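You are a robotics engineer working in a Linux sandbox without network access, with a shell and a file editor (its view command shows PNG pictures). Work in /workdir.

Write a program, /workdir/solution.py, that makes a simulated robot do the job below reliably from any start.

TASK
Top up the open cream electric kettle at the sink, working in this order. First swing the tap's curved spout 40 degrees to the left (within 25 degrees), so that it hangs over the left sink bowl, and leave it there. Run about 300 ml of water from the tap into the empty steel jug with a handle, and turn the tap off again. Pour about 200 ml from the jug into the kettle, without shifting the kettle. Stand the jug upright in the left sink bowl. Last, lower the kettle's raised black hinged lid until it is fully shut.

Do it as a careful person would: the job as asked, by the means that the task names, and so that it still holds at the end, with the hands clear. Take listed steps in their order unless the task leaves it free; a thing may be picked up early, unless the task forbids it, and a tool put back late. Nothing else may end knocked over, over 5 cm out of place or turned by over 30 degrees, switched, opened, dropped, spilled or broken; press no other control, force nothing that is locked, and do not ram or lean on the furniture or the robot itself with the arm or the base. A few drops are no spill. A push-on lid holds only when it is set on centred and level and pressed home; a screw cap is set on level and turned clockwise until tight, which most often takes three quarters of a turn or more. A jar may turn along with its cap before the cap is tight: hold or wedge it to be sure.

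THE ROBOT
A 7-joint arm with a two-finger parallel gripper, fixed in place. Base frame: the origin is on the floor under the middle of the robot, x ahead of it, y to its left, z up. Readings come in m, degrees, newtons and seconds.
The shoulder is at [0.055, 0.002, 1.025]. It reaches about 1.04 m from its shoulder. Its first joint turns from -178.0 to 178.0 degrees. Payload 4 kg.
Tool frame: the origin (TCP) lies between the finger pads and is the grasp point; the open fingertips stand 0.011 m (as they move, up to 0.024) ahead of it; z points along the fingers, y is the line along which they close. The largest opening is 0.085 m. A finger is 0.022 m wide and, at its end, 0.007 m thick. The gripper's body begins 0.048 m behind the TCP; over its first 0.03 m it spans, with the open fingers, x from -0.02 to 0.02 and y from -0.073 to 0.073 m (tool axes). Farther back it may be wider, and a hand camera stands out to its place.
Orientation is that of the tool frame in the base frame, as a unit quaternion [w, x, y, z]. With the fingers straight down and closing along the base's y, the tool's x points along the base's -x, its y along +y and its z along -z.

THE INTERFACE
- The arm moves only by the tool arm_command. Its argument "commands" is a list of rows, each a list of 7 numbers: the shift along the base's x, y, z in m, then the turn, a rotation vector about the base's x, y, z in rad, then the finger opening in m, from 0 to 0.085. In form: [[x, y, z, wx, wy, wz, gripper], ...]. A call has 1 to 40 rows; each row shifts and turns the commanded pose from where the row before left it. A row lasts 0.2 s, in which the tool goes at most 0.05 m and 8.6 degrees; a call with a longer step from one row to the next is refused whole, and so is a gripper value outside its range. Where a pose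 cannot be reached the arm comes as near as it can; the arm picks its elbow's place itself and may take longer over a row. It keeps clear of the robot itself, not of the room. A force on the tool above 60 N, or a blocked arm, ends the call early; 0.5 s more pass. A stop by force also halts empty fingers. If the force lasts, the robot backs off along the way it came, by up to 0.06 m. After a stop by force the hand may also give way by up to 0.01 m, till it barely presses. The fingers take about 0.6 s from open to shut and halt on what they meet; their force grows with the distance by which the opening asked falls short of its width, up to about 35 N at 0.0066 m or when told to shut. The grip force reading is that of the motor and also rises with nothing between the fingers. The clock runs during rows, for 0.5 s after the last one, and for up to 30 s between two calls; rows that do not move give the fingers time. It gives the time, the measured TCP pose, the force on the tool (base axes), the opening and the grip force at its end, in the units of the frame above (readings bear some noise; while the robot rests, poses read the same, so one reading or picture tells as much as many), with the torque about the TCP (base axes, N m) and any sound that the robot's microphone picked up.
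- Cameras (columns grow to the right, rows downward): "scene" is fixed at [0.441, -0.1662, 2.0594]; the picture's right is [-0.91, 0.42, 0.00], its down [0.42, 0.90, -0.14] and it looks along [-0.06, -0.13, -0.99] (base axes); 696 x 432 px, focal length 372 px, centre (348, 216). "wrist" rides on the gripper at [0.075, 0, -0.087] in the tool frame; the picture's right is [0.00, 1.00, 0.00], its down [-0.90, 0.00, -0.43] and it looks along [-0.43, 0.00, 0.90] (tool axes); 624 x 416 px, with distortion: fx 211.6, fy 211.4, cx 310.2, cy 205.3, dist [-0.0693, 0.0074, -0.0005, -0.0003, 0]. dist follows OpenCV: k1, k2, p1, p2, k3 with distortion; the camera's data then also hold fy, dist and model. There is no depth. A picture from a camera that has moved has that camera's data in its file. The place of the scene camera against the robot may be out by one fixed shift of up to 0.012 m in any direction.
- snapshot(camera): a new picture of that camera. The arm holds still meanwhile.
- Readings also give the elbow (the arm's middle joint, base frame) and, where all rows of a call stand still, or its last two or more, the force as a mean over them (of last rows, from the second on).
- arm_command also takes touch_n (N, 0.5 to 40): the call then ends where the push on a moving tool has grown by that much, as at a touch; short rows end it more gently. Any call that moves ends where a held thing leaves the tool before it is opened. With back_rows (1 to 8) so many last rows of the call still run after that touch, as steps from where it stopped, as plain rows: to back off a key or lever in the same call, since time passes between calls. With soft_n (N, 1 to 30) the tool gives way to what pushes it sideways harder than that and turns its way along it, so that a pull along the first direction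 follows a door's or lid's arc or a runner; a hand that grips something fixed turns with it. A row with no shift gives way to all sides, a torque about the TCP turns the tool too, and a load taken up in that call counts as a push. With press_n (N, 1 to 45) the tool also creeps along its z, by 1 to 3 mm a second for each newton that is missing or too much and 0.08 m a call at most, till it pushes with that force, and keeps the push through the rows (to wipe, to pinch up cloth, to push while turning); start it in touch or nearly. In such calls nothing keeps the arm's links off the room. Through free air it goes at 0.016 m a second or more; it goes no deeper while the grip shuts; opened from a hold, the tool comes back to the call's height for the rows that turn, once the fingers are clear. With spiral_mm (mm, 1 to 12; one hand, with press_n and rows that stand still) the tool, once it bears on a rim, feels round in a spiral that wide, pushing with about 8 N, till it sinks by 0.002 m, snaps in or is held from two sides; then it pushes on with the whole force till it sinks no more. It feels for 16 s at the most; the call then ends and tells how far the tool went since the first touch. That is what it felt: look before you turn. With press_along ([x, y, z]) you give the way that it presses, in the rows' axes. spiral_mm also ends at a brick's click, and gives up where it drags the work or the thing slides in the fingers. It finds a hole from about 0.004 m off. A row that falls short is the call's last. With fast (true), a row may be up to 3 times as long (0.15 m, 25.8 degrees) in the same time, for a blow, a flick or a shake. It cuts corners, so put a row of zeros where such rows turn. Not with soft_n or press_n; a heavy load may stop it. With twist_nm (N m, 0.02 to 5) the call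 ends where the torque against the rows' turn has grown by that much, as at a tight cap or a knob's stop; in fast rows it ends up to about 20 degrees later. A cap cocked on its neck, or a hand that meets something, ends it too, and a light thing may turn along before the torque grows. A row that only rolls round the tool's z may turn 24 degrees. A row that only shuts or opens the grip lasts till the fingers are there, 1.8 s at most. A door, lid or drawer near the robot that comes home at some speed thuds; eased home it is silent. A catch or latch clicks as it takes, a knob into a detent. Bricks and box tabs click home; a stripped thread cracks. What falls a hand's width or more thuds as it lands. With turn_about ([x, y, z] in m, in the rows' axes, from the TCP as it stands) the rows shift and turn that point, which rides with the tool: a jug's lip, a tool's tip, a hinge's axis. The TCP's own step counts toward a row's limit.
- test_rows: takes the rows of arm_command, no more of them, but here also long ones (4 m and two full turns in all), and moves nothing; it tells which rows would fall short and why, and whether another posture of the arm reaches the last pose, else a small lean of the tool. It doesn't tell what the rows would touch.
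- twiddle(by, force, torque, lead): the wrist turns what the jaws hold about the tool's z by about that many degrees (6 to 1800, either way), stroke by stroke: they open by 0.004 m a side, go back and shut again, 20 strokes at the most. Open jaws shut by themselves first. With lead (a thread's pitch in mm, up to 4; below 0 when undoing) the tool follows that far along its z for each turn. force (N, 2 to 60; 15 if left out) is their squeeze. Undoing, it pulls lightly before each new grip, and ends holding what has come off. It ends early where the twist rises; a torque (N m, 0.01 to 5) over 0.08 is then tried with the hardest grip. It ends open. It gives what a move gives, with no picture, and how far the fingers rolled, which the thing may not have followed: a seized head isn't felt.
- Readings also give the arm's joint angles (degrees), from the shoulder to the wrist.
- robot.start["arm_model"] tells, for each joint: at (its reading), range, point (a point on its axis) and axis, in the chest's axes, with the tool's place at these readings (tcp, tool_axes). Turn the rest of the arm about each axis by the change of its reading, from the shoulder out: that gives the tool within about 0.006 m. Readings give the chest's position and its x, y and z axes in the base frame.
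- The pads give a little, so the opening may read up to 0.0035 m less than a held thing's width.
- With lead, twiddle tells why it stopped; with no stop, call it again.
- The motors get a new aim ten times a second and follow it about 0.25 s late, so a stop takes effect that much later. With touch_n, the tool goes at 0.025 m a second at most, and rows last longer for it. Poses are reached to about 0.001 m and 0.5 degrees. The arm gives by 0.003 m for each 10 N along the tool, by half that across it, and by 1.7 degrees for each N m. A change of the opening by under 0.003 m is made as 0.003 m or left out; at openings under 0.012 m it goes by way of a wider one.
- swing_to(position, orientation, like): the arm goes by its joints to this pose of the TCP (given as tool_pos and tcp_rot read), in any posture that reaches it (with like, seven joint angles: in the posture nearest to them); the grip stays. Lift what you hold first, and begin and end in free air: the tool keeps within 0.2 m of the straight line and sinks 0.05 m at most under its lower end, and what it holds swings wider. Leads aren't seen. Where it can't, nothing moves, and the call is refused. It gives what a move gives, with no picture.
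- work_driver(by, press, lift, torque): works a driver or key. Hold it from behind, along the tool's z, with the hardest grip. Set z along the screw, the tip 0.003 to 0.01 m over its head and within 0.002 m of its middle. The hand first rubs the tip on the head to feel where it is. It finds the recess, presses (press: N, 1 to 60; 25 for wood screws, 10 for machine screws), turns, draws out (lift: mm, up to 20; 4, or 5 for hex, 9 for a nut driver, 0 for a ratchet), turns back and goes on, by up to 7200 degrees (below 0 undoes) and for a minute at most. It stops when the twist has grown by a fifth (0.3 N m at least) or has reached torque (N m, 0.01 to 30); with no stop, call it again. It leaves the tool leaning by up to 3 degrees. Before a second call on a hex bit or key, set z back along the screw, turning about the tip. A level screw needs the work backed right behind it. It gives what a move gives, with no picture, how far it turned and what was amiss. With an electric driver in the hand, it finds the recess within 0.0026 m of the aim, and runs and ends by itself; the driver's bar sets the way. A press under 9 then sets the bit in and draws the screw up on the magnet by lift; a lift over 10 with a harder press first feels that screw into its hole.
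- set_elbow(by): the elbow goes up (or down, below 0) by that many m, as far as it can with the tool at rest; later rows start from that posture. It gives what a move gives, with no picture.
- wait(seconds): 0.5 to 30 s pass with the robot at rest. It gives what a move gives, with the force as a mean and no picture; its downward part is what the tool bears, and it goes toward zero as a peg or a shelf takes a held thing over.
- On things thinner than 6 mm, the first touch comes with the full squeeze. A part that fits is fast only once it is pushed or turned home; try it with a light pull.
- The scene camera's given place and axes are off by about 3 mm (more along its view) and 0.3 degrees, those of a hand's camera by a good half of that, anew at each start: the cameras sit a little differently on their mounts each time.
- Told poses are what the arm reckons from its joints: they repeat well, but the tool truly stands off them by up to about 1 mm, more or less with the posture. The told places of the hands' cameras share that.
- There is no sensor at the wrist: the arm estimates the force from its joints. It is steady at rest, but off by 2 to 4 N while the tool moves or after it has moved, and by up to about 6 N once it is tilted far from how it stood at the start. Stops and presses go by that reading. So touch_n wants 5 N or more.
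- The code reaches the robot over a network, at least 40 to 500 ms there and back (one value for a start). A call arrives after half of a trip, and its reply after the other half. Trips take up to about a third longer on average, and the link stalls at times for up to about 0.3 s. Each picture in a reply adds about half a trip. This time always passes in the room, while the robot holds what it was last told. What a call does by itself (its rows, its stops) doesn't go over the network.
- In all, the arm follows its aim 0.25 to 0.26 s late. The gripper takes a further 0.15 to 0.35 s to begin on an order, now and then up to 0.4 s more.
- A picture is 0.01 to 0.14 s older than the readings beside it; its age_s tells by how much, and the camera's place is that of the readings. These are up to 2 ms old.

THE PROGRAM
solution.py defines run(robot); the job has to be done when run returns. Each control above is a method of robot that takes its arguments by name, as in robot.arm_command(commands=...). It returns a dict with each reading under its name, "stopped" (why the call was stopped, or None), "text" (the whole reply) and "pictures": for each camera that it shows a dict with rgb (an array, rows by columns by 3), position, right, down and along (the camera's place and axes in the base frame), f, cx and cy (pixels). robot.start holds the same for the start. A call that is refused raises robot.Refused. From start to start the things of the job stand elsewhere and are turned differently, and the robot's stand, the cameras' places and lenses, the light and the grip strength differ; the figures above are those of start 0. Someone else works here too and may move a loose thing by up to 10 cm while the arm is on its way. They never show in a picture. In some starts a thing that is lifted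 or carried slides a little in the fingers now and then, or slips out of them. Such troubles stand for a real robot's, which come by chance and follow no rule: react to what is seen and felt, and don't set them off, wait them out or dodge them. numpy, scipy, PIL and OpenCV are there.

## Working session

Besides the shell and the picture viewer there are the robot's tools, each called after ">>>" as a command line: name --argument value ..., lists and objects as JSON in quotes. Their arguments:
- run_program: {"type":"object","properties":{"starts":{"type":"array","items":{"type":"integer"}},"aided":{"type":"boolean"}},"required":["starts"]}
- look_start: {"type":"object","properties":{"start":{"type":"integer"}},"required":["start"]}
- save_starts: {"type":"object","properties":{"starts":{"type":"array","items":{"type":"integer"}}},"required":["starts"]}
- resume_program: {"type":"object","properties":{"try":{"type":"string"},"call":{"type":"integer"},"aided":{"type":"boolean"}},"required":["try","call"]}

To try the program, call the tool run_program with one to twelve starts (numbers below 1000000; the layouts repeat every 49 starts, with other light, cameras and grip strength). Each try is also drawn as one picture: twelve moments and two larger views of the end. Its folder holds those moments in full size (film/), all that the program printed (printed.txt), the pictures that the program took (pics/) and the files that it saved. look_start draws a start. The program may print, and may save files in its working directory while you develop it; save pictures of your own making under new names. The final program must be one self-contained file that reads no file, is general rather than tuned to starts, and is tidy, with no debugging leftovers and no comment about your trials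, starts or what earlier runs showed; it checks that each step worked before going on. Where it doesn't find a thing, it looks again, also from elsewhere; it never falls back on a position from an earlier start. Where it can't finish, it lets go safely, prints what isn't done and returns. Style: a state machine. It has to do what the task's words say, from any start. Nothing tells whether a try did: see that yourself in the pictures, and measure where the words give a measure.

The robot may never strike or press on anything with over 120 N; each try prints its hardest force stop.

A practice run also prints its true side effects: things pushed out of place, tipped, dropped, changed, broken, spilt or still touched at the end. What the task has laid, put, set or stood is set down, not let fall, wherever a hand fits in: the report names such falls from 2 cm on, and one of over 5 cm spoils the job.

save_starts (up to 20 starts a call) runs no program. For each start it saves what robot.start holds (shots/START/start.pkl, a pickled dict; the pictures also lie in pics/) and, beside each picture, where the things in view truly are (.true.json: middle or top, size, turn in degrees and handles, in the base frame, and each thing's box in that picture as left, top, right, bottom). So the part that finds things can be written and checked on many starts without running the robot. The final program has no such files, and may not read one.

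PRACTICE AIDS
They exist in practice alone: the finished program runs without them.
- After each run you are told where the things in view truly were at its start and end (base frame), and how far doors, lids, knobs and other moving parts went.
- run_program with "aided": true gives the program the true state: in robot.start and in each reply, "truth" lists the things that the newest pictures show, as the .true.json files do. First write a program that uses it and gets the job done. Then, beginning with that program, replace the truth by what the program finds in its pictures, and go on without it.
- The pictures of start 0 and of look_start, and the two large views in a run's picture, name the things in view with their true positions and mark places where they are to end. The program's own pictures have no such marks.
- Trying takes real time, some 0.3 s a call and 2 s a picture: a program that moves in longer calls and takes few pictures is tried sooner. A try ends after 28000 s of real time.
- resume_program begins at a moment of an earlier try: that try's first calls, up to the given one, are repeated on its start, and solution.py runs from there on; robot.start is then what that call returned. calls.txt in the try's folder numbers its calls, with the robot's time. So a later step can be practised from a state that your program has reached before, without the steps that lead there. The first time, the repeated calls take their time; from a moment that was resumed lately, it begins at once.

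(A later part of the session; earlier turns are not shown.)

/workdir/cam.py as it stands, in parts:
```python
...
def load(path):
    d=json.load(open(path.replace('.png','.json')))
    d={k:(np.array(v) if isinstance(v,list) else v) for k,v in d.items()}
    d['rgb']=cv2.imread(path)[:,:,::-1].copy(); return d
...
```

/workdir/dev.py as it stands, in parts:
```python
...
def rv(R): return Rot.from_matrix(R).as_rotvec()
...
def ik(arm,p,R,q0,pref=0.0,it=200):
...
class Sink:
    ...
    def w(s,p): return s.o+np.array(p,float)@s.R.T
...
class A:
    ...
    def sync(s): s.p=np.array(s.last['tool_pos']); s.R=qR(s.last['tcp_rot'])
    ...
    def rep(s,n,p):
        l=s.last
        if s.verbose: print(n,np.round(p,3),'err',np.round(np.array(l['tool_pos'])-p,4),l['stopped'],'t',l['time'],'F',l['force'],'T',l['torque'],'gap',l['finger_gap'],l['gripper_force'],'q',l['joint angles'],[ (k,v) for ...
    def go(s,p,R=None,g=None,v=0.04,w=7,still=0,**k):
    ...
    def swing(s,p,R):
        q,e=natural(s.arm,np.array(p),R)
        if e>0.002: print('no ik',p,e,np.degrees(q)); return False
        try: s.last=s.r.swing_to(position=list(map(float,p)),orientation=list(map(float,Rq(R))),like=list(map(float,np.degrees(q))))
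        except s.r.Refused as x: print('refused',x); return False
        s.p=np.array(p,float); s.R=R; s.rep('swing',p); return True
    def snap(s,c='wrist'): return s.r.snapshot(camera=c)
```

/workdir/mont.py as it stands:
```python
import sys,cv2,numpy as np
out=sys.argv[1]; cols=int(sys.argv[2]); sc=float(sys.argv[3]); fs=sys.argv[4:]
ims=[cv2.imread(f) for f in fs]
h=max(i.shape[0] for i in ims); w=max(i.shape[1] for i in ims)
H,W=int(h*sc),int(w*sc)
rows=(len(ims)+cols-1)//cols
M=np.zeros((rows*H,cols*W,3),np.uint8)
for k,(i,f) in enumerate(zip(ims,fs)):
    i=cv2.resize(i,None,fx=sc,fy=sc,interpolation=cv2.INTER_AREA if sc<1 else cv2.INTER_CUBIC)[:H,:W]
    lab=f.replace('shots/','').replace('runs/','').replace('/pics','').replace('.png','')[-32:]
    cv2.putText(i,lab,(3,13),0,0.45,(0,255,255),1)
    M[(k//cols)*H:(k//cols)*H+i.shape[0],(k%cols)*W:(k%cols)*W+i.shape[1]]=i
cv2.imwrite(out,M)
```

View /workdir/v/m1.png

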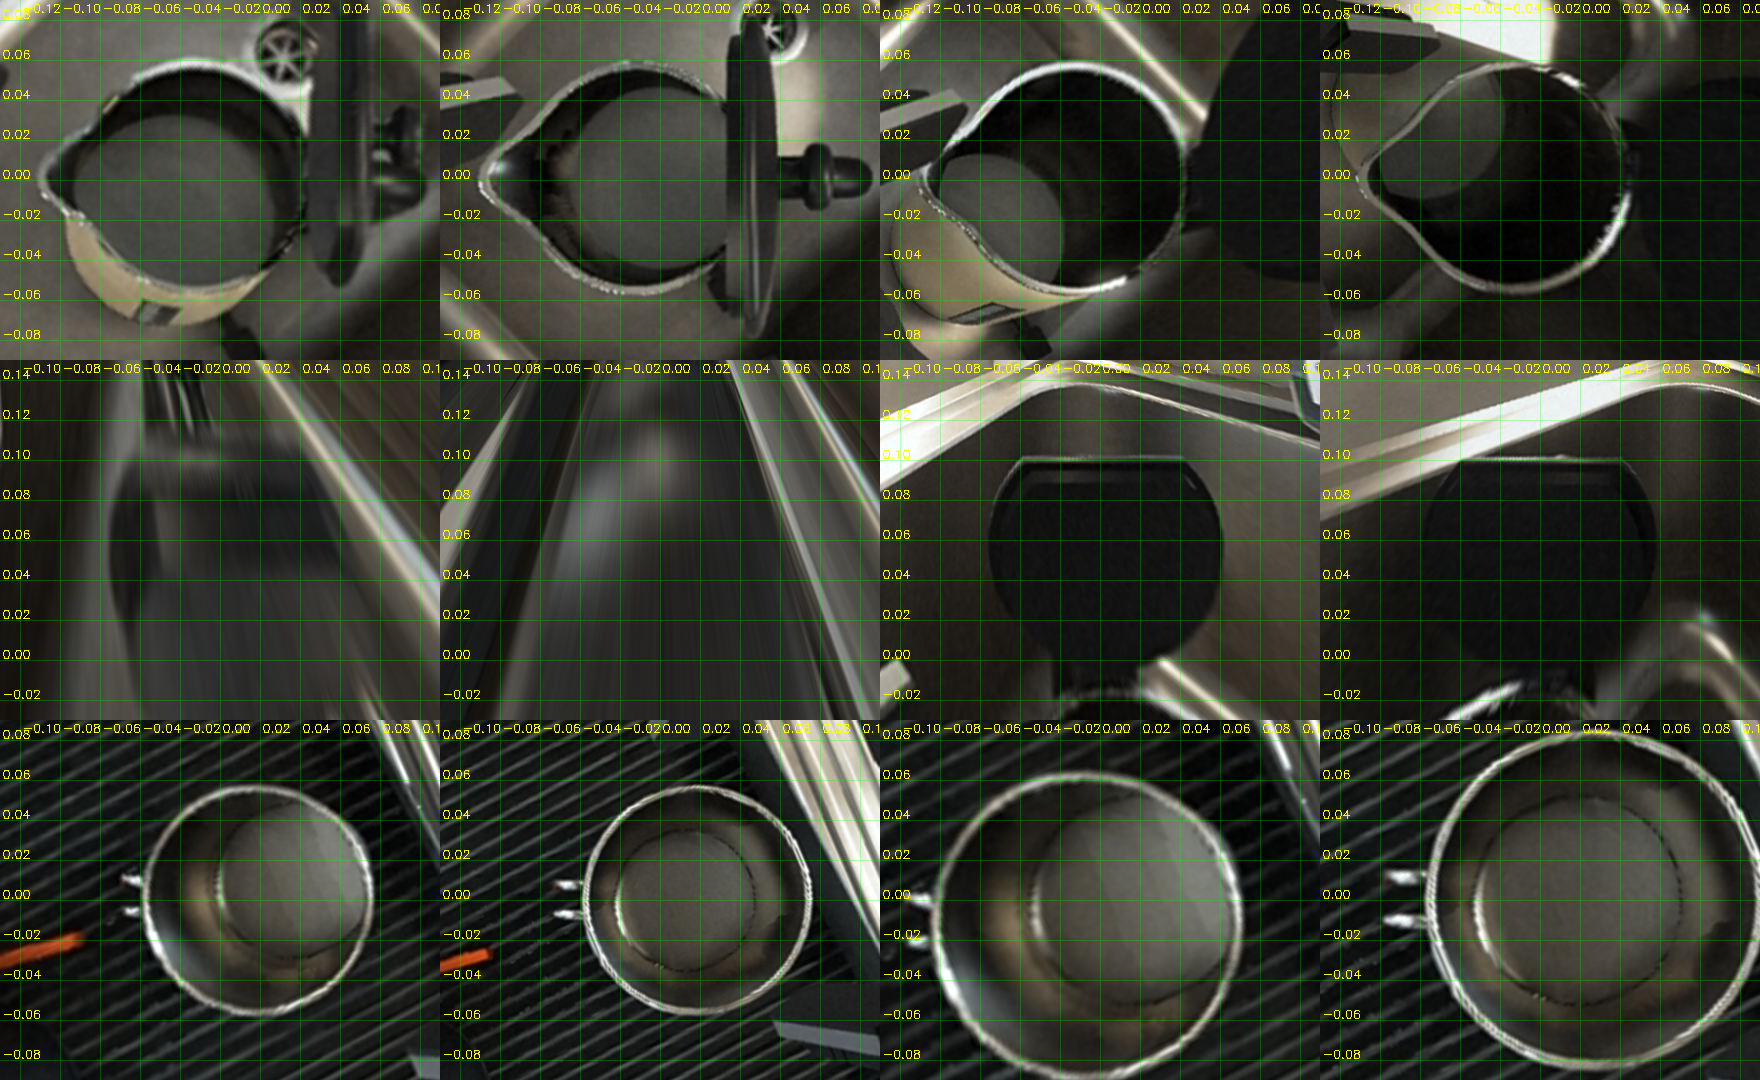

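```bash
cd /workdir
cat >> dev.py <<'E'
Z=np.array([0,0,1.])
def az(a): return np.array([np.cos(a),np.sin(a),0])
def frame(z,x):
    z=np.array(z,float); z/=np.linalg.norm(z); x=np.array(x,float); x-=z*(z@x); x/=np.linalg.norm(x)
    return np.array([x,np.cross(z,x),z]).T
def leaning(a,lam):
    return frame(np.sin(lam)*az(a)-np.cos(lam)*Z,np.cos(lam)*az(a)+np.sin(lam)*Z)
def path(a,poses,g=None,**k):
    g=a.g if g is None else g; rows=[]
    for p,R in poses:
        rows.append([*(p-a.p),*rv(R@a.R.T),g]); a.p=np.array(p); a.R=R
    for i in range(0,len(rows),40):
        a.last=a.r.arm_command(commands=rows[i:i+40],**k)
        if a.last['stopped']: a.rep('path',a.p); a.sync(); return
    a.g=g; a.rep('path',a.p)
def thing(a,n,r=None):
    for t in (r or a.last)['truth']:
        if t['name']==n: return t
rad=np.radians
E
cat > solution.py <<'E'
import sys; sys.path.insert(0,'/workdir')
from dev import *
def run(robot):
    a=A(robot); S=Sink(robot.start['truth']); J=thing(a,'steel jug')
    a.swing(np.array([0.45,-0.15,1.55]),frame(S.d([1,0,0]),S.d([0,1,0]))); a.snap('scene')
    a.go(a.p,frame(S.d([1,0,0]),Z),g=0); a.snap('scene')
    def sp(t,back=0):
        u=S.d(az(t)); n=np.cos(rad(25))*u+np.sin(rad(25))*Z
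        return S.o+0.111*u+1.159*Z+(0.111+back)*n, frame(-n,Z)
    a.go(*sp(rad(174.3),0.08),g=0.06); a.snap()
    a.go(*sp(rad(174.3),0.003)); a.go(a.p,g=0.015,still=2)
    path(a,[sp(rad(t),0.003) for t in np.linspace(174.3,134.3,15)[1:]])
    a.go(a.p,g=0.06); a.go(*sp(rad(134.3),0.08)); r=a.snap(); print(thing(a,'tap spout',r),thing(a,'spray head',r))
    c=np.array(J['centre'])+0.0185*az(rad(J['yaw'])); c[2]=1.01
    h=np.arctan2(c[1],c[0]-0.06); R=leaning(h,rad(30)); side=az(h+np.pi/2)
    p=c+0.053*side-0.015*Z
    a.go(p+0.2*Z,R,g=0.04); a.go(p+0.05*Z); a.snap(); a.go(p,v=0.015); a.go(p,g=0,still=3); a.snap()
    a.go(p+0.08*Z,v=0.015,still=3); r=a.snap(); print(thing(a,'steel jug',r))
    R2=leaning(S.yaw,rad(30)); side=S.d([0,1,0])
    n=S.w(0.222*az(rad(134.3)))+0.053*side
    a.go(n+S.d([-0.15,0,1.075]),R2); a.go(n+S.d([-0.13,0,0.86])); a.go(n+Z*0.75); a.snap('scene')
    a.go(n+Z*0.72,v=0.005,touch_n=6); r=a.snap(); print(thing(a,'steel jug',r))
    a.go(a.p,g=0.04,still=2); a.go(a.p+0.05*Z,v=0.015); r=a.snap(); print(thing(a,'steel jug',r))
    a.go(n+S.d([-0.13,0,0.9])); a.snap(); a.go(n+S.d([-0.2,0,1.05]))
    ax=S.d([0.94,0.33,0]); ax/=np.linalg.norm(ax); v=np.cross(ax,Z); piv=S.w([-0.033,-0.010,0.959])
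    def lv(t,back=0):
        d=np.sin(rad(40+t))*v+np.cos(rad(40+t))*Z; z=np.cos(rad(25))*ax-np.sin(rad(25))*d
        return piv+0.075*d-(back+0.008)*z, frame(z,d)
    p,R=lv(0,0.2); a.go(p,R,g=0.03); a.go(*lv(0,0.06)); a.snap(); a.go(*lv(0),v=0.015); a.go(a.p,g=0,still=2); r=a.snap(); print(thing(a,'tap lever',r))
    print(a.last['text'])
    path(a,[lv(t) for t in (5,10,15,20)]); print(a.last['text']); r=a.snap('scene'); print(r['text'],r['truth'])
    path(a,[lv(t) for t in (15,10,5,0)]); print(a.last['text'])
    a.go(a.p,g=0.03,still=1); a.go(*lv(0,0.06)); r=a.snap(); print(thing(a,'tap lever',r)); a.go(*lv(0,0.2))
    a.go(n+S.d([-0.2,0,1.05]),R2);a.go(n+S.d([-0.1,-0.053,0.86]));r=a.snap(); a.go(n+S.d([-0.02,-0.053,0.78]));r=a.snap(); print(r['truth'])
E
```

```text
(no output)
```

>>> run_program --starts '[0]' --aided true

```text
start 0: the program ran to its end; ended at 74 s after 50 calls; force stops 0; side effects: none; picture: runs/007_start0/film.png
truly, at the start (base frame, m): tap spout middle [0.46, -0.584, 1.193], turned to 0.0 degrees (shut 0.0, open 75.0); steel jug middle [0.719, -0.064, 0.96], turned 112.0 degrees; kettle middle [0.166, -0.696, 0.743], turned -89.0 degrees; left sink bowl top [0.474, -0.311, 0.645], turned -135.0 degrees; kettle lid middle [0.166, -0.718, 0.901], turned to 81.8 degrees (shut 0.0, open 82.0)
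truly, at the end (base frame, m): tap spout middle [0.521, -0.563, 1.193], turned to -40.0 degrees (shut 0.0, open 75.0); steel jug middle [0.522, -0.454, 0.695], turned 75.0 degrees; kettle middle [0.166, -0.696, 0.743], turned -89.0 degrees; left sink bowl top [0.474, -0.311, 0.645], turned -135.0 degrees; kettle lid middle [0.166, -0.718, 0.901], turned to 81.8 degrees (shut 0.0, open 82.0); spray head middle [0.526, -0.433, 1.056], turned to 9.9 degrees (shut 0.0, open 30.0); tap lever middle [0.476, -0.642, 0.966], turned to 3.2 degrees (shut 0.0, open 50.0); steel tongs middle [0.772, -0.407, 1.056], turned -129.0 degrees; teal tongs arm middle [0.776, -0.334, 1.048], turned to -3.0 degrees (shut -3.0, open 4.0); utensil pot middle [0.847, -0.348, 0.969], turned -135.0 degrees; nylon ladle middle [0.819, -0.366, 0.992], turned -55.0 degrees; teal tongs middle [0.796, -0.337, 1.042], turned 158.0 degrees; melon baller middle [0.838, -0.319, 0.987], turned -111.0 degrees; tongs arm middle [0.803, -0.37, 1.064], turned to -0.0 degrees (shut 0.0, open 20.0); pastry brush middle [0.848, -0.225, 0.924], turned -52.0 degrees; jar scraper middle [0.841, -0.389, 1.033], turned -139.0 degrees
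truly, parts that move: tap spout turns from 0 (shut) to 75 (open) degrees: 0 at the start, -40 to 0 on the way, -40 at the end; kettle lid turns from 0 (shut) to 82 (open) degrees: 81.8 at the start, 81.8 to 81.8 on the way, 81.8 at the end; spray head turns from 0 (shut) to 30 (open) degrees: 10 at the start, 9.9 to 10 on the way, 9.9 at the end; tap lever turns from 0 (shut) to 50 (open) degrees: 0 at the start, 0 to 21.6 on the way, 3.2 at the end; teal tongs arm turns from -3 (shut) to 4 (open) degrees: -3 at the start, -3 to -3 on the way, -3 at the end; tongs arm turns from 0 (shut) to 20 (open) degrees: -0 at the start, -0 to -0 on the way, -0 at the end
.0], 'pivot': [0.52, -0.657, 0.893], 'now': -40.0, 'shut_open': [0.0, 75.0]}, {'name': 'steel jug', 'centre': [0.522, -0.454, 0.695], 'size': [0.151, 0.114, 0.1], 'yaw': 75.0, 'tilt': 0, 'foot_top_z': [0.645, 0.745]}, {'name': 'kettle', 'centre': [0.166, -0.696, 0.743], 'size': [0.219, 0.156, 0.196], 'yaw': -89.0, 'tilt': 0, 'foot_top_z': [0.645, 0.841], 'handles': [[0.167, -0.79, 0.758]]}, {'name': 'left sink bowl', 'top': [0.474, -0.311, 0.645], 'size': [0.31, 0.32], 'yaw': -135.0}, {'name': 'kettle lid', 'centre': [0.166, -0.718, 0.901], 'handles': [[0.166, -0.739, 0.921]], 'moves': 'turns', 'axis': [1.0, 0.01, 0.0], 'pivot': [0.166, -0.726, 0.844], 'now': 81.8, 'shut_open': [0.0, 82.0]}, {'name': 'spray head', 'centre': [0.526, -0.433, 1.056], 'handles': [[0.526, -0.433, 1.055]], 'moves': 'turns', 'axis': [0.09, -1.0, 0.0], 'pivot': [0.522, -0.434, 1.079], 'now': 9.9, 'shut_open': [0.0, 30.0]}, {'name': 'tap lever', 'centre': [0.476, -0.642, 0.966], 'handles': [[0.459, -0.678, 1.011]], 'moves': 'turns', 'axis': [0.9, -0.43, 0.0], 'pivot': [0.489, -0.641, 0.959], 'now': 3.2, 'shut_open': [0.0, 50.0]}, {'name':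 'steel tongs', 'centre': [0.772, -0.407, 1.056], 'size': [0.048, 0.036, 0.238], 'yaw': -129.0, 'tilt': 23, 'foot_top_z': [0.935, 1.176]}, {'name': 'teal tongs arm', 'centre': [0.776, -0.334, 1.048], 'moves': 'turns', 'axis': [-0.25, -0.91, -0.32], 'pivot': [0.749, -0.362, 1.147], 'now': -3.0, 'shut_open': [-3.0, 4.0]}, {'name': 'utensil pot', 'centre': [0.847, -0.348, 0.969], 'size': [0.098, 0.098, 0.118], 'yaw': -135.0, 'tilt': 0, 'foot_top_z': [0.91, 1.028]}, {'name': 'nylon ladle', 'centre': [0.819, -0.366, 0.992], 'size': [0.072, 0.04, 0.183], 'yaw': -55.0, 'tilt': 29, 'foot_top_z': [0.898, 1.085]}, {'name': 'teal tongs', 'centre': [0.796, -0.337, 1.042], 'size': [0.022, 0.013, 0.255], 'yaw': 158.0, 'tilt': 27, 'foot_top_z': [0.923, 1.162]}, {'name': 'melon baller', 'centre': [0.838, -0.319, 0.987], 'size': [0.03, 0.017, 0.149], 'yaw': -111.0, 'tilt': 21, 'foot_top_z': [0.911, 1.062]}, {'name': 'tongs arm', 'centre': [0.803, -0.37, 1.064], 'moves': 'turns', 'axis': [-0.75, 0.66, -0.08], 'pivot': [0.748, -0.421, 1.172], 'now': -0.0, 'shut_open': [0.0, 20.0]}, {'name': 'pastry brush', 'centre': [0.848, -0.225, 0.924], 'size': [0.036, 0.012, 0.15], 'yaw': -52.0, 'tilt': 86, 'foot_top_z': [0.9, 0.948]}, {'name': 'jar scraper', 'centre': [0.841, -0.389, 1.033], 'size': [0.024, 0.006, 0.275], 'yaw': -139.0, 'tilt': 33, 'foot_top_z': [0.91, 1.155]}]
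```

```bash
cd /workdir; D=runs/007_start0; grep -E "^(go|path|swing|\{)" $D/printed.txt | cut -c1-215 | sed "s/'size.*'yaw'/yaw/; s/'handles.*'now'/now/"; grep -iE "sound|hear" $D/printed.txt | cut -c1-200; ls $D/pics/*.png | xargs -n1 basename | tr '\n' ' '
```

```text
swing [ 0.45 -0.15  1.55] err [-0.0001  0.     -0.0003] None t 9.1 F [-0.1, -2.9, -0.3] T [-0.07, 0.01, 0.77] gap 0.0853 0.0 q [9.1, -14.5, -7.5, 82.0, 76.5, 64.8, 24.8] []
go [ 0.45 -0.15  1.55] err [-0.0003 -0.0001  0.0002] None t 12.5 F [-0.8, -1.0, 0.0] T [-0.09, 0.12, 0.64] gap 0.0 25.2 q [4.8, -14.9, -9.8, 82.3, 74.9, 62.6, -64.8] []
go [ 0.34  -0.437  1.24 ] err [-0.0002 -0.0004  0.0003] None t 15.7 F [-0.5, -1.0, 1.3] T [0.18, 0.12, 0.51] gap 0.0597 0.1 q [15.7, -24.5, 54.4, 112.7, 60.8, 24.3, -46.1] []
go [ 0.384 -0.491  1.207] err [0.0003 0.0005 0.0003] None t 17.1 F [-0.5, -0.7, 0.9] T [0.05, 0.13, 0.57] gap 0.0597 0.0 q [38.7, -17.3, 84.7, 109.3, 65.4, 12.8, -51.4] []
go [ 0.384 -0.491  1.207] err [0.     0.0002 0.0002] None t 18.6 F [-0.6, -0.6, 1.1] T [-0.05, 0.12, 0.6] gap 0.0232 33.7 q [38.6, -17.3, 84.7, 109.3, 65.5, 12.8, -51.2] []
path [ 0.523 -0.443  1.207] err [-0.0014  0.0003  0.001 ] None t 22.1 F [-1.8, -1.7, 3.7] T [0.2, 0.32, 0.0] gap 0.0232 35.1 q [127.8, -34.4, 124.9, 76.7, 92.9, 89.3, -97.4] []
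go [ 0.523 -0.443  1.207] err [-0.0003  0.0006  0.    ] None t 23.3 F [0.1, -0.1, 0.8] T [-0.01, 0.11, 0.2] gap 0.0599 0.1 q [127.4, -34.3, 124.5, 76.9, 92.5, 88.7, -97.2] []
go [ 0.523 -0.373  1.24 ] err [-0.0007  0.      0.0004] None t 24.3 F [0.7, -1.0, 0.9] T [-0.01, 0.21, 0.16] gap 0.0597 0.1 q [133.9, -30.6, 123.9, 75.9, 89.3, 96.0, -97.2] []
{'name': 'tap spout', 'centre': [0.521, -0.563, 1.193], now: -40.0, 'shut_open': [0.0, 75.0]} {'name'
go [0.716 0.006 1.195] err [-0.0006  0.0013 -0.0002] None t 27.9 F [-0.2, -1.4, -0.2] T [0.1, -0.18, 0.19] gap 0.04 0.1 q [151.1, -43.7, 95.1, 51.7, 64.6, 88.4, -30.7] []
go [0.716 0.006 1.045] err [-0.001   0.0015  0.0001] None t 29.2 F [0.4, -1.0, 2.4] T [0.09, 0.1, 0.23] gap 0.04 0.0 q [142.6, -49.6, 98.1, 78.8, 70.2, 69.8, -46.8] []
go [0.716 0.006 0.995] err [-0.0009  0.0007  0.0001] None t 30.8 F [-0.6, -1.2, 2.4] T [0.17, 0.04, 0.29] gap 0.0397 0.0 q [142.2, -52.3, 101.0, 84.5, 74.2, 64.7, -51.6] []
go [0.716 0.006 0.995] err [-0.001  -0.      0.0009] None t 32.8 F [-0.7, -2.1, 3.1] T [-0.37, -0.03, 0.36] gap 0.0076 35.1 q [142.6, -52.1, 101.2, 84.2, 74.4, 65.2, -51.3] []
go [0.716 0.006 1.075] err [-0.0008  0.0008 -0.0001] None t 35.4 F [-1.5, -0.5, -2.1] T [0.18, -0.1, 0.06] gap 0.0076 34.2 q [143.1, -48.1, 96.9, 74.8, 67.9, 72.6, -43.7] []
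{'name': 'steel jug', 'centre': [0.723, -0.062, 1.038], yaw: 115.0, 'tilt': 2, 'foot_top_z': [0.984, 1.091]}
go [ 0.454 -0.291  1.075] err [-0.0012  0.0008 -0.0006] None t 38.2 F [0.8, -0.3, -1.5] T [0.14, 0.15, 0.28] gap 0.0076 35.3 q [82.0, -36.1, 78.3, 105.1, 61.8, 68.7, -61.8] []
go [ 0.468 -0.306  0.86 ] err [-0.0004  0.0013 -0.0002] None t 40.0 F [-0.3, -2.0, -1.0] T [0.31, -0.16, 0.34] gap 0.0076 34.7 q [98.5, -51.1, 107.9, 123.2, 98.6, 53.1, -93.5] []
go [ 0.56  -0.398  0.75 ] err [0.0001 0.0008 0.0007] None t 42.4 F [0.0, -0.6, -0.9] T [0.12, 0.09, 0.18] gap 0.0076 34.9 q [107.5, -69.6, 119.7, 100.3, 108.0, 49.7, -83.9] []
go [ 0.56  -0.398  0.72 ] err [-0.0001  0.0011  0.0118] stopped in row 7: the force on the tool changed by as much as was asked; the commanded pose now lies on the row's line, as far along as the tool got t 44.5 F [
{'name': 'steel jug', 'centre': [0.521, -0.454, 0.696], yaw: 74.0, 'tilt': 1, 'foot_top_z': [0.644, 0.748]}
go [ 0.56  -0.396  0.732] err [-0.0002 -0.0006 -0.0008] None t 47.2 F [-0.6, -0.1, 0.5] T [0.07, 0.05, 0.3] gap 0.04 0.0 q [107.9, -71.9, 120.5, 99.8, 110.3, 49.8, -84.9] []
go [ 0.56  -0.396  0.782] err [-0.001  -0.0002 -0.0006] None t 48.6 F [0.4, -1.7, 1.5] T [0.23, 0.09, 0.2] gap 0.04 0.0 q [106.5, -67.0, 116.8, 100.0, 102.9, 51.4, -79.9] []
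{'name': 'steel jug', 'centre': [0.522, -0.454, 0.695], yaw: 75.0, 'tilt': 0, 'foot_top_z': [0.645, 0.745]}
go [ 0.468 -0.306  0.9  ] err [-0.001  -0.0004 -0.0015] None t 50.7 F [0.2, -0.7, 1.4] T [0.19, 0.14, 0.27] gap 0.04 0.1 q [95.4, -47.4, 102.6, 120.7, 90.2, 53.9, -86.4] []
go [ 0.419 -0.256  1.05 ] err [-0.001   0.0001 -0.0009] None t 52.4 F [-0.7, -2.5, 1.0] T [0.38, -0.04, 0.31] gap 0.04 0.1 q [74.7, -33.4, 72.3, 115.6, 60.9, 63.9, -67.8] []
go [ 0.274 -0.654  1.084] err [ 0.0002  0.0008 -0.0012] None t 55.2 F [-1.6, -1.5, 1.3] T [0.16, 0.17, 0.52] gap 0.03 0.0 q [59.9, -90.9, 57.0, 62.9, 52.7, 69.7, 5.9] []
go [ 0.405 -0.674  1.038] err [-0.0008 -0.0002 -0.0005] None t 56.7 F [-1.4, -1.9, 0.8] T [0.19, 0.17, 0.7] gap 0.03 0.0 q [72.0, -93.0, 61.7, 60.5, 58.3, 58.9, 4.3] []
go [ 0.461 -0.683  1.019] err [ 0.0002  0.     -0.0008] None t 58.2 F [-1.5, -0.6, 1.5] T [0.0, 0.12, 0.48] gap 0.03 0.1 q [78.1, -93.6, 63.4, 56.3, 59.4, 55.3, 5.5] []
go [ 0.461 -0.683  1.019] err [0.0003 0.0014 0.0002] None t 60.0 F [-1.5, 2.0, 1.7] T [-0.23, -0.01, 0.44] gap 0.01 35.1 q [78.1, -93.6, 63.4, 56.6, 59.5, 55.3, 5.7] []
{'name': 'tap lever', 'centre': [0.476, -0.641, 0.967], now: 1.5, 'shut_open': [0.0, 50.0]}
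path [ 0.454 -0.699  0.998] err [0.0004 0.0014 0.0006] None t 61.6 F [-1.0, 1.7, 2.8] T [-0.03, 0.07, 0.84] gap 0.01 35.3 q [81.4, -97.5, 59.4, 43.8, 50.0, 62.5, 4.0] []
path [ 0.461 -0.683  1.019] err [-0.0003 -0.0001 -0.0013] None t 63.2 F [-1.5, 0.4, 0.7] T [0.34, -0.18, 0.37] gap 0.01 35.2 q [78.3, -94.0, 62.6, 56.2, 60.2, 55.8, 4.8] []
go [ 0.461 -0.683  1.019] err [-0.0006  0.     -0.0009] None t 64.6 F [-0.8, -1.0, 1.7] T [0.18, 0.31, 0.43] gap 0.0305 0.0 q [78.2, -94.0, 62.5, 56.2, 60.3, 55.8, 5.5] []
go [ 0.405 -0.674  1.038] err [-0.0008  0.0007 -0.0007] None t 65.7 F [1.1, -1.5, 0.1] T [0.16, -0.06, 0.53] gap 0.0305 0.1 q [71.8, -93.2, 61.6, 60.9, 58.5, 58.7, 4.3] []
{'name': 'tap lever', 'centre': [0.476, -0.642, 0.966], now: 3.2, 'shut_open': [0.0, 50.0]}
go [ 0.274 -0.654  1.084] err [-0.0012  0.0001 -0.0005] None t 67.3 F [-0.3, -2.9, 0.3] T [0.24, -0.04, 0.72] gap 0.0305 0.0 q [59.8, -91.0, 56.7, 63.2, 53.4, 69.6, 5.3] []
go [ 0.419 -0.256  1.05 ] err [-0.0012 -0.0001 -0.0005] None t 70.1 F [-0.5, -0.8, 0.9] T [0.09, 0.01, 0.38] gap 0.0305 0.1 q [74.3, -33.8, 72.0, 115.6, 60.8, 63.9, -67.5] []
go [ 0.452 -0.364  0.86 ] err [-0.0012  0.0004 -0.0014] None t 71.9 F [0.0, -0.9, 2.1] T [0.29, 0.13, 0.4] gap 0.0305 0.1 q [90.2, -53.7, 107.5, 118.9, 96.9, 49.2, -81.2] []
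go [ 0.509 -0.421  0.78 ] err [-0.0007 -0.0001 -0.0017] None t 73.3 F [-0.4, 0.0, 1.5] T [-0.04, 0.06, 0.33] gap 0.0305 0.1 q [97.8, -66.9, 115.8, 105.4, 105.7, 48.4, -78.1] []
000_scene.png 000_wrist.png 003_scene.png 005_scene.png 007_wrist.png 015_wrist.png 018_wrist.png 022_wrist.png 025_wrist.png 030_scene.png 032_wrist.png 036_wrist.png 038_wrist.png 043_wrist.png 046_wrist.png 049_scene.png 053_wrist.png 058_wrist.png 061_wrist.png 
```

```bash
cd /workdir; D=runs/007_start0/pics; python3 mont.py v/m1.png 3 0.95 $D/{003_scene,005_scene,007_wrist,022_wrist,030_scene,036_wrist,043_wrist,049_scene,046_wrist,058_wrist,061_wrist}.png
```

```text
(no output)
```

View /workdir/v/m1.png

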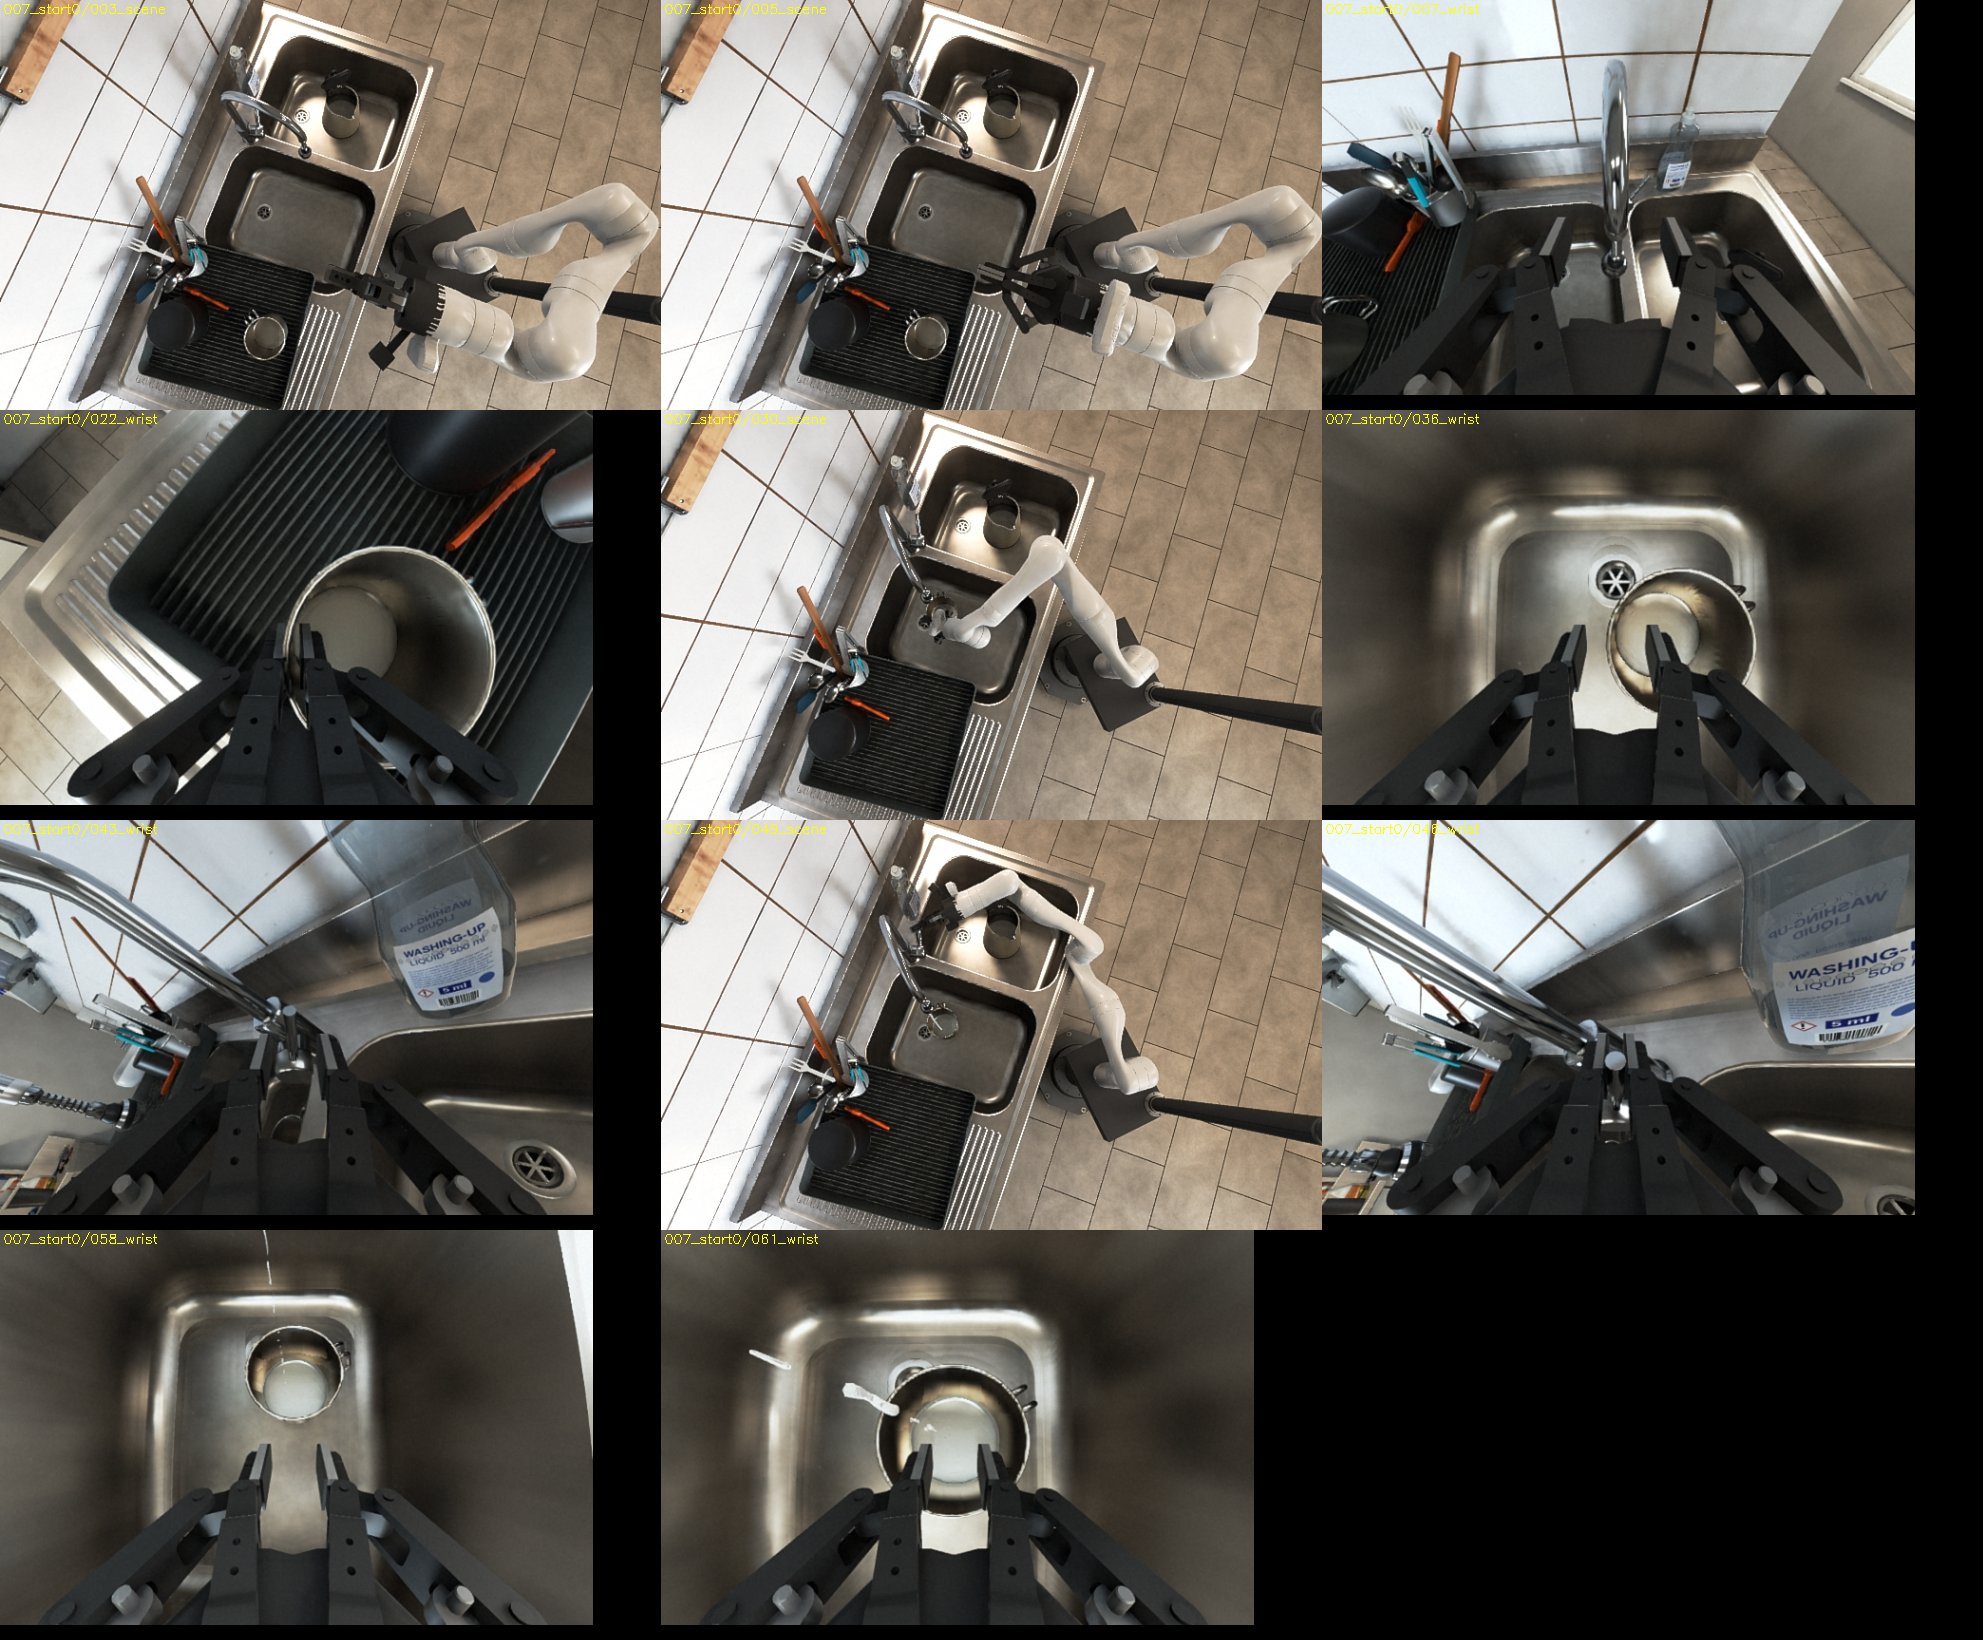

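```bash
cd /workdir; cat > t1.py <<'E'
from cam import *
import re
arm=Arm(pickle.load(open('shots/0/start.pkl','rb')))
Q=[np.radians(eval(re.search(r' q (\[.*?\])',l).group(1))) for l in open('runs/007_start0/printed.txt') if ' q [' in l]
for q0,q1 in zip(Q,Q[1:]):
    p0,R0,_,_=arm.fk(q0); p1,R1,P1,_=arm.fk(q1)
    if np.linalg.norm(p1-p0)<0.03 and np.abs(q1-q0).max()<0.1: continue
    q=q0; r=rv(R1@R0.T)
    for t in np.linspace(0,1,40)[1:]:
        q,e=ik(arm,p0+t*(p1-p0),Rot.from_rotvec(t*r).as_matrix()@R0,q)
    print(np.degrees(q1).round(0),np.degrees(q-q1).round(1),P1[3].round(2),(arm.fk(q)[2][3]-P1[3]).round(3))
E
python3 t1.py
```

```text
[  5. -15. -10.  82.  75.  63. -65.] [-1.2 -0.  -0.7 -0.  -0.4 -0.4  0.1] [-0.05 -0.01  1.43] [-0.001  0.002 -0.   ]
[ 16. -24.  54. 113.  61.  24. -46.] [ 0.4 -0.2  0.1  0.   0.5  0.3 -0.4] [-0.1  -0.05  1.41] [-0.001 -0.001 -0.001]
[ 39. -17.  85. 109.  65.  13. -51.] [-0.7  1.5  1.   0.  -5.7 -1.8  4.8] [-0.03 -0.08  1.43] [0.008 0.008 0.003]
[128. -34. 125.  77.  93.  89. -97.] [ 1.   0.8  2.5 -0.  -1.4 -1.4  0. ] [ 0.22 -0.17  1.37] [0.    0.007 0.003]
[134. -31. 124.  76.  89.  96. -97.] [-0.2 -0.2 -0.5  0.   0.3  0.3 -0. ] [ 0.22 -0.14  1.39] [ 0.    -0.001 -0.001]
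[151. -44.  95.  52.  65.  88. -31.] [ 0.   0.1  0.3  0.  -0.2 -0.1  0.1] [ 0.32 -0.13  1.33] [-0.     0.     0.001]
[143. -50.  98.  79.  70.  70. -47.] [-0.  -0.3 -0.4  0.   0.4  0.3 -0.1] [ 0.32 -0.18  1.3 ] [ 0.001 -0.001 -0.001]
[142. -52. 101.  84.  74.  65. -52.] [-0.  -0.1 -0.1 -0.   0.1  0.1 -0. ] [ 0.33 -0.19  1.29] [ 0. -0. -0.]
[143. -48.  97.  75.  68.  73. -44.] [-0.  -0.1 -0.2  0.   0.2  0.1 -0.1] [ 0.31 -0.18  1.31] [ 0.    -0.    -0.001]
[ 82. -36.  78. 105.  62.  69. -62.] [-0.1  0.2  0.2  0.  -0.2 -0.3  0.2] [ 0.04 -0.24  1.37] [-0.     0.002  0.001]
[ 98. -51. 108. 123.  99.  53. -94.] [-0.1 -0.2 -0.2  0.   0.   0.3  0. ] [ 0.12 -0.32  1.29] [-0.    -0.001 -0.001]
[108. -70. 120. 100. 108.  50. -84.] [ 0.   0.   0.1  0.  -0.  -0.  -0. ] [ 0.19 -0.37  1.18] [0. 0. 0.]
[106. -67. 117. 100. 103.  51. -80.] [ 0.2  0.3  0.5 -0.  -0.2 -0.5 -0.1] [ 0.18 -0.37  1.19] [0.001 0.001 0.002]
[ 95. -47. 103. 121.  90.  54. -86.] [-0.  -0.1 -0.1  0.   0.1  0.2 -0. ] [ 0.1  -0.3   1.31] [-0.    -0.001 -0.001]
[ 75. -33.  72. 116.  61.  64. -68.] [ 0.8 -1.2 -0.6 -0.   1.   1.4 -0.9] [ 0.01 -0.22  1.38] [ 0.001 -0.008 -0.005]
[ 60. -91.  57.  63.  53.  70.   6.] [ 0.1 -0.2 -0.5 -0.   0.5  0.2 -0.2] [-0.14 -0.37  1.02] [ 0.001 -0.    -0.001]
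[ 72. -93.  62.  60.  58.  59.   4.] [-0.   0.1  0.1  0.  -0.2 -0.1  0.1] [-0.06 -0.4   1.01] [-0.  0.  0.]
[ 78. -94.  63.  56.  59.  55.   6.] [ 0.1 -0.1 -0.4 -0.   0.4  0.2 -0.1] [-0.02 -0.41  1.  ] [ 0.001 -0.    -0.001]
[ 81. -98.  59.  44.  50.  63.   4.] [ 0.1 -0.1 -0.3  0.   0.3  0.1 -0.1] [ 0.01 -0.41  0.98] [ 0.     0.    -0.001]
[ 78. -94.  63.  56.  60.  56.   5.] [-0.2  0.4  1.1  0.  -1.3 -0.6  0.4] [-0.02 -0.41  1.  ] [-0.002  0.     0.003]
[ 72. -93.  62.  61.  58.  59.   4.] [ 0.1 -0.1 -0.4 -0.   0.4  0.2 -0.1] [-0.06 -0.4   1.01] [ 0.001 -0.    -0.001]
[ 60. -91.  57.  63.  53.  70.   5.] [-0.1  0.1  0.2  0.  -0.2 -0.1  0.1] [-0.14 -0.37  1.02] [-0.     0.     0.001]
[ 74. -34.  72. 116.  61.  64. -68.] [-0.1  0.2  0.1  0.  -0.2 -0.2  0.1] [ 0.01 -0.22  1.38] [-0.     0.001  0.001]
[ 90. -54. 108. 119.  97.  49. -81.] [-0.  -0.1 -0.2  0.   0.   0.2  0. ] [ 0.07 -0.34  1.28] [-0.    -0.001 -0.001]
[ 98. -67. 116. 105. 106.  48. -78.] [ 0.2  0.4  0.6 -0.  -0.2 -0.6 -0.2] [ 0.13 -0.38  1.2 ] [0.001 0.001 0.003]
```

```bash
cd /workdir
D=runs/007_start0/pics; cat runs/007_start0/calls.txt | sed -n 30,50p | tr '\n' ';'; python3 - <<'E'
import cv2,numpy as np
D='runs/007_start0/pics/'
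def c(n,x,y,r): return cv2.resize(cv2.imread(D+n+'.png')[y-r:y+r,x-r:x+r],(560,560),interpolation=cv2.INTER_CUBIC)
cv2.imwrite('v/m1.png',np.hstack([c('049_scene',290,205,45),c('058_wrist',310,150,70),c('061_wrist',310,220,100)]))
E
```

```text
30 50.7 s arm_command;31 50.8 s snapshot;32 52.4 s arm_command;33 55.2 s arm_command;34 56.7 s arm_command;35 56.8 s snapshot;36 58.2 s arm_command;37 60.0 s arm_command;38 60.1 s snapshot;39 61.6 s arm_command;40 61.8 s snapshot;41 63.2 s arm_command;42 64.6 s arm_command;43 65.7 s arm_command;44 65.8 s snapshot;45 67.3 s arm_command;46 70.1 s arm_command;47 71.9 s arm_command;48 72.0 s snapshot;49 73.3 s arm_command;50 73.4 s snapshot;
```

View /workdir/v/m1.png

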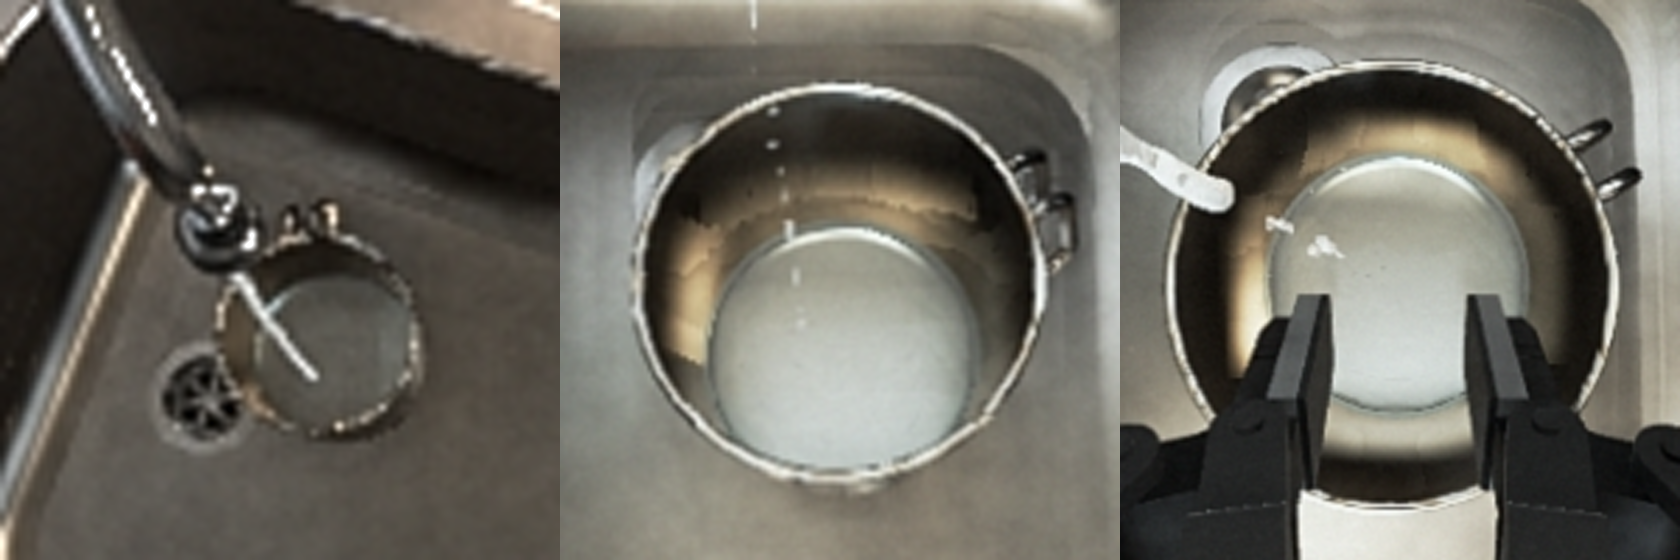

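```bash
cd /workdir; cat > solution.py <<'E'
import sys; sys.path.insert(0,'/workdir')
from dev import *
def run(robot):
    st=pickle.load(open('/workdir/shots/0/start.pkl','rb'))
    print(robot.start.keys())
    a=A(robot,st); S=Sink(json.load(open('/workdir/shots/0/pics/000_scene.true.json'))['things']); a.g=0
    R2=leaning(S.yaw,rad(30)); n=S.w(0.222*az(rad(134.3)))
    ax=S.d([0.94,0.33,0]); ax/=np.linalg.norm(ax); v=np.cross(ax,Z); piv=S.w([-0.033,-0.010,0.959])
    def lv(t,back=0):
        d=np.sin(rad(40+t))*v+np.cos(rad(40+t))*Z; z=np.cos(rad(25))*ax-np.sin(rad(25))*d
        return piv+0.075*d-(back+0.008)*z, frame(z,d)
    a.p,a.R=lv(0)
    for k,(ang,hold) in enumerate([(20,15),(20,15),(30,10)]):
        up=list(np.arange(5,ang+1,5))
        path(a,[lv(t) for t in up+[ang]*hold+up[-2::-1]+[0,-3,-3]])
        a.go(*lv(-5),still=2)
        a.go(a.p,g=0.03,still=1); a.go(*lv(0,0.06)); r=a.snap(); print(thing(a,'tap lever',r)['now']); a.go(*lv(0,0.2))
        a.last=robot.set_elbow(by=0.3); a.rep('elbow',a.p); print(a.last['text'])
        a.go(n+S.d([-0.2,0,1.05]),R2,g=0.085);a.go(n+S.d([-0.1,0,0.84]),leaning(S.yaw,rad(35)));a.snap()
        a.go(n+S.d([-0.06,0,0.78]),leaning(S.yaw,rad(35)));a.snap(); a.snap('scene')
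        if k==2: break
        a.go(n+S.d([-0.2,0,1.05]),R2)
        a.go(*lv(0,0.2),g=0.03); a.go(*lv(0,0.06)); a.go(*lv(0),v=0.015); a.go(a.p,g=0,still=2)
    # grasp and test tilt
    p=n+S.d([0,0.053,0.73])
    a.go(p+0.06*Z,R2,g=0.04); a.go(p,v=0.015); a.go(p,g=0,still=3); a.go(p+0.04*Z,v=0.01,still=3); r=a.snap(); print(thing(a,'steel jug',r))
    a.go(p+S.d([-0.13,0,0.1]),v=0.02,still=3); r=a.snap(); print(thing(a,'steel jug',r))
    for t in (20,35,45,55,65,70):
        a.go(a.p,leaning(S.yaw,rad(30-t)),w=3,still=5); r=a.snap(); print(t,thing(a,'steel jug',r))
    a.snap('scene')
    a.go(a.p,R2,w=4,still=5); r=a.snap(); print(thing(a,'steel jug',r))
E
```

```text
(no output)
```

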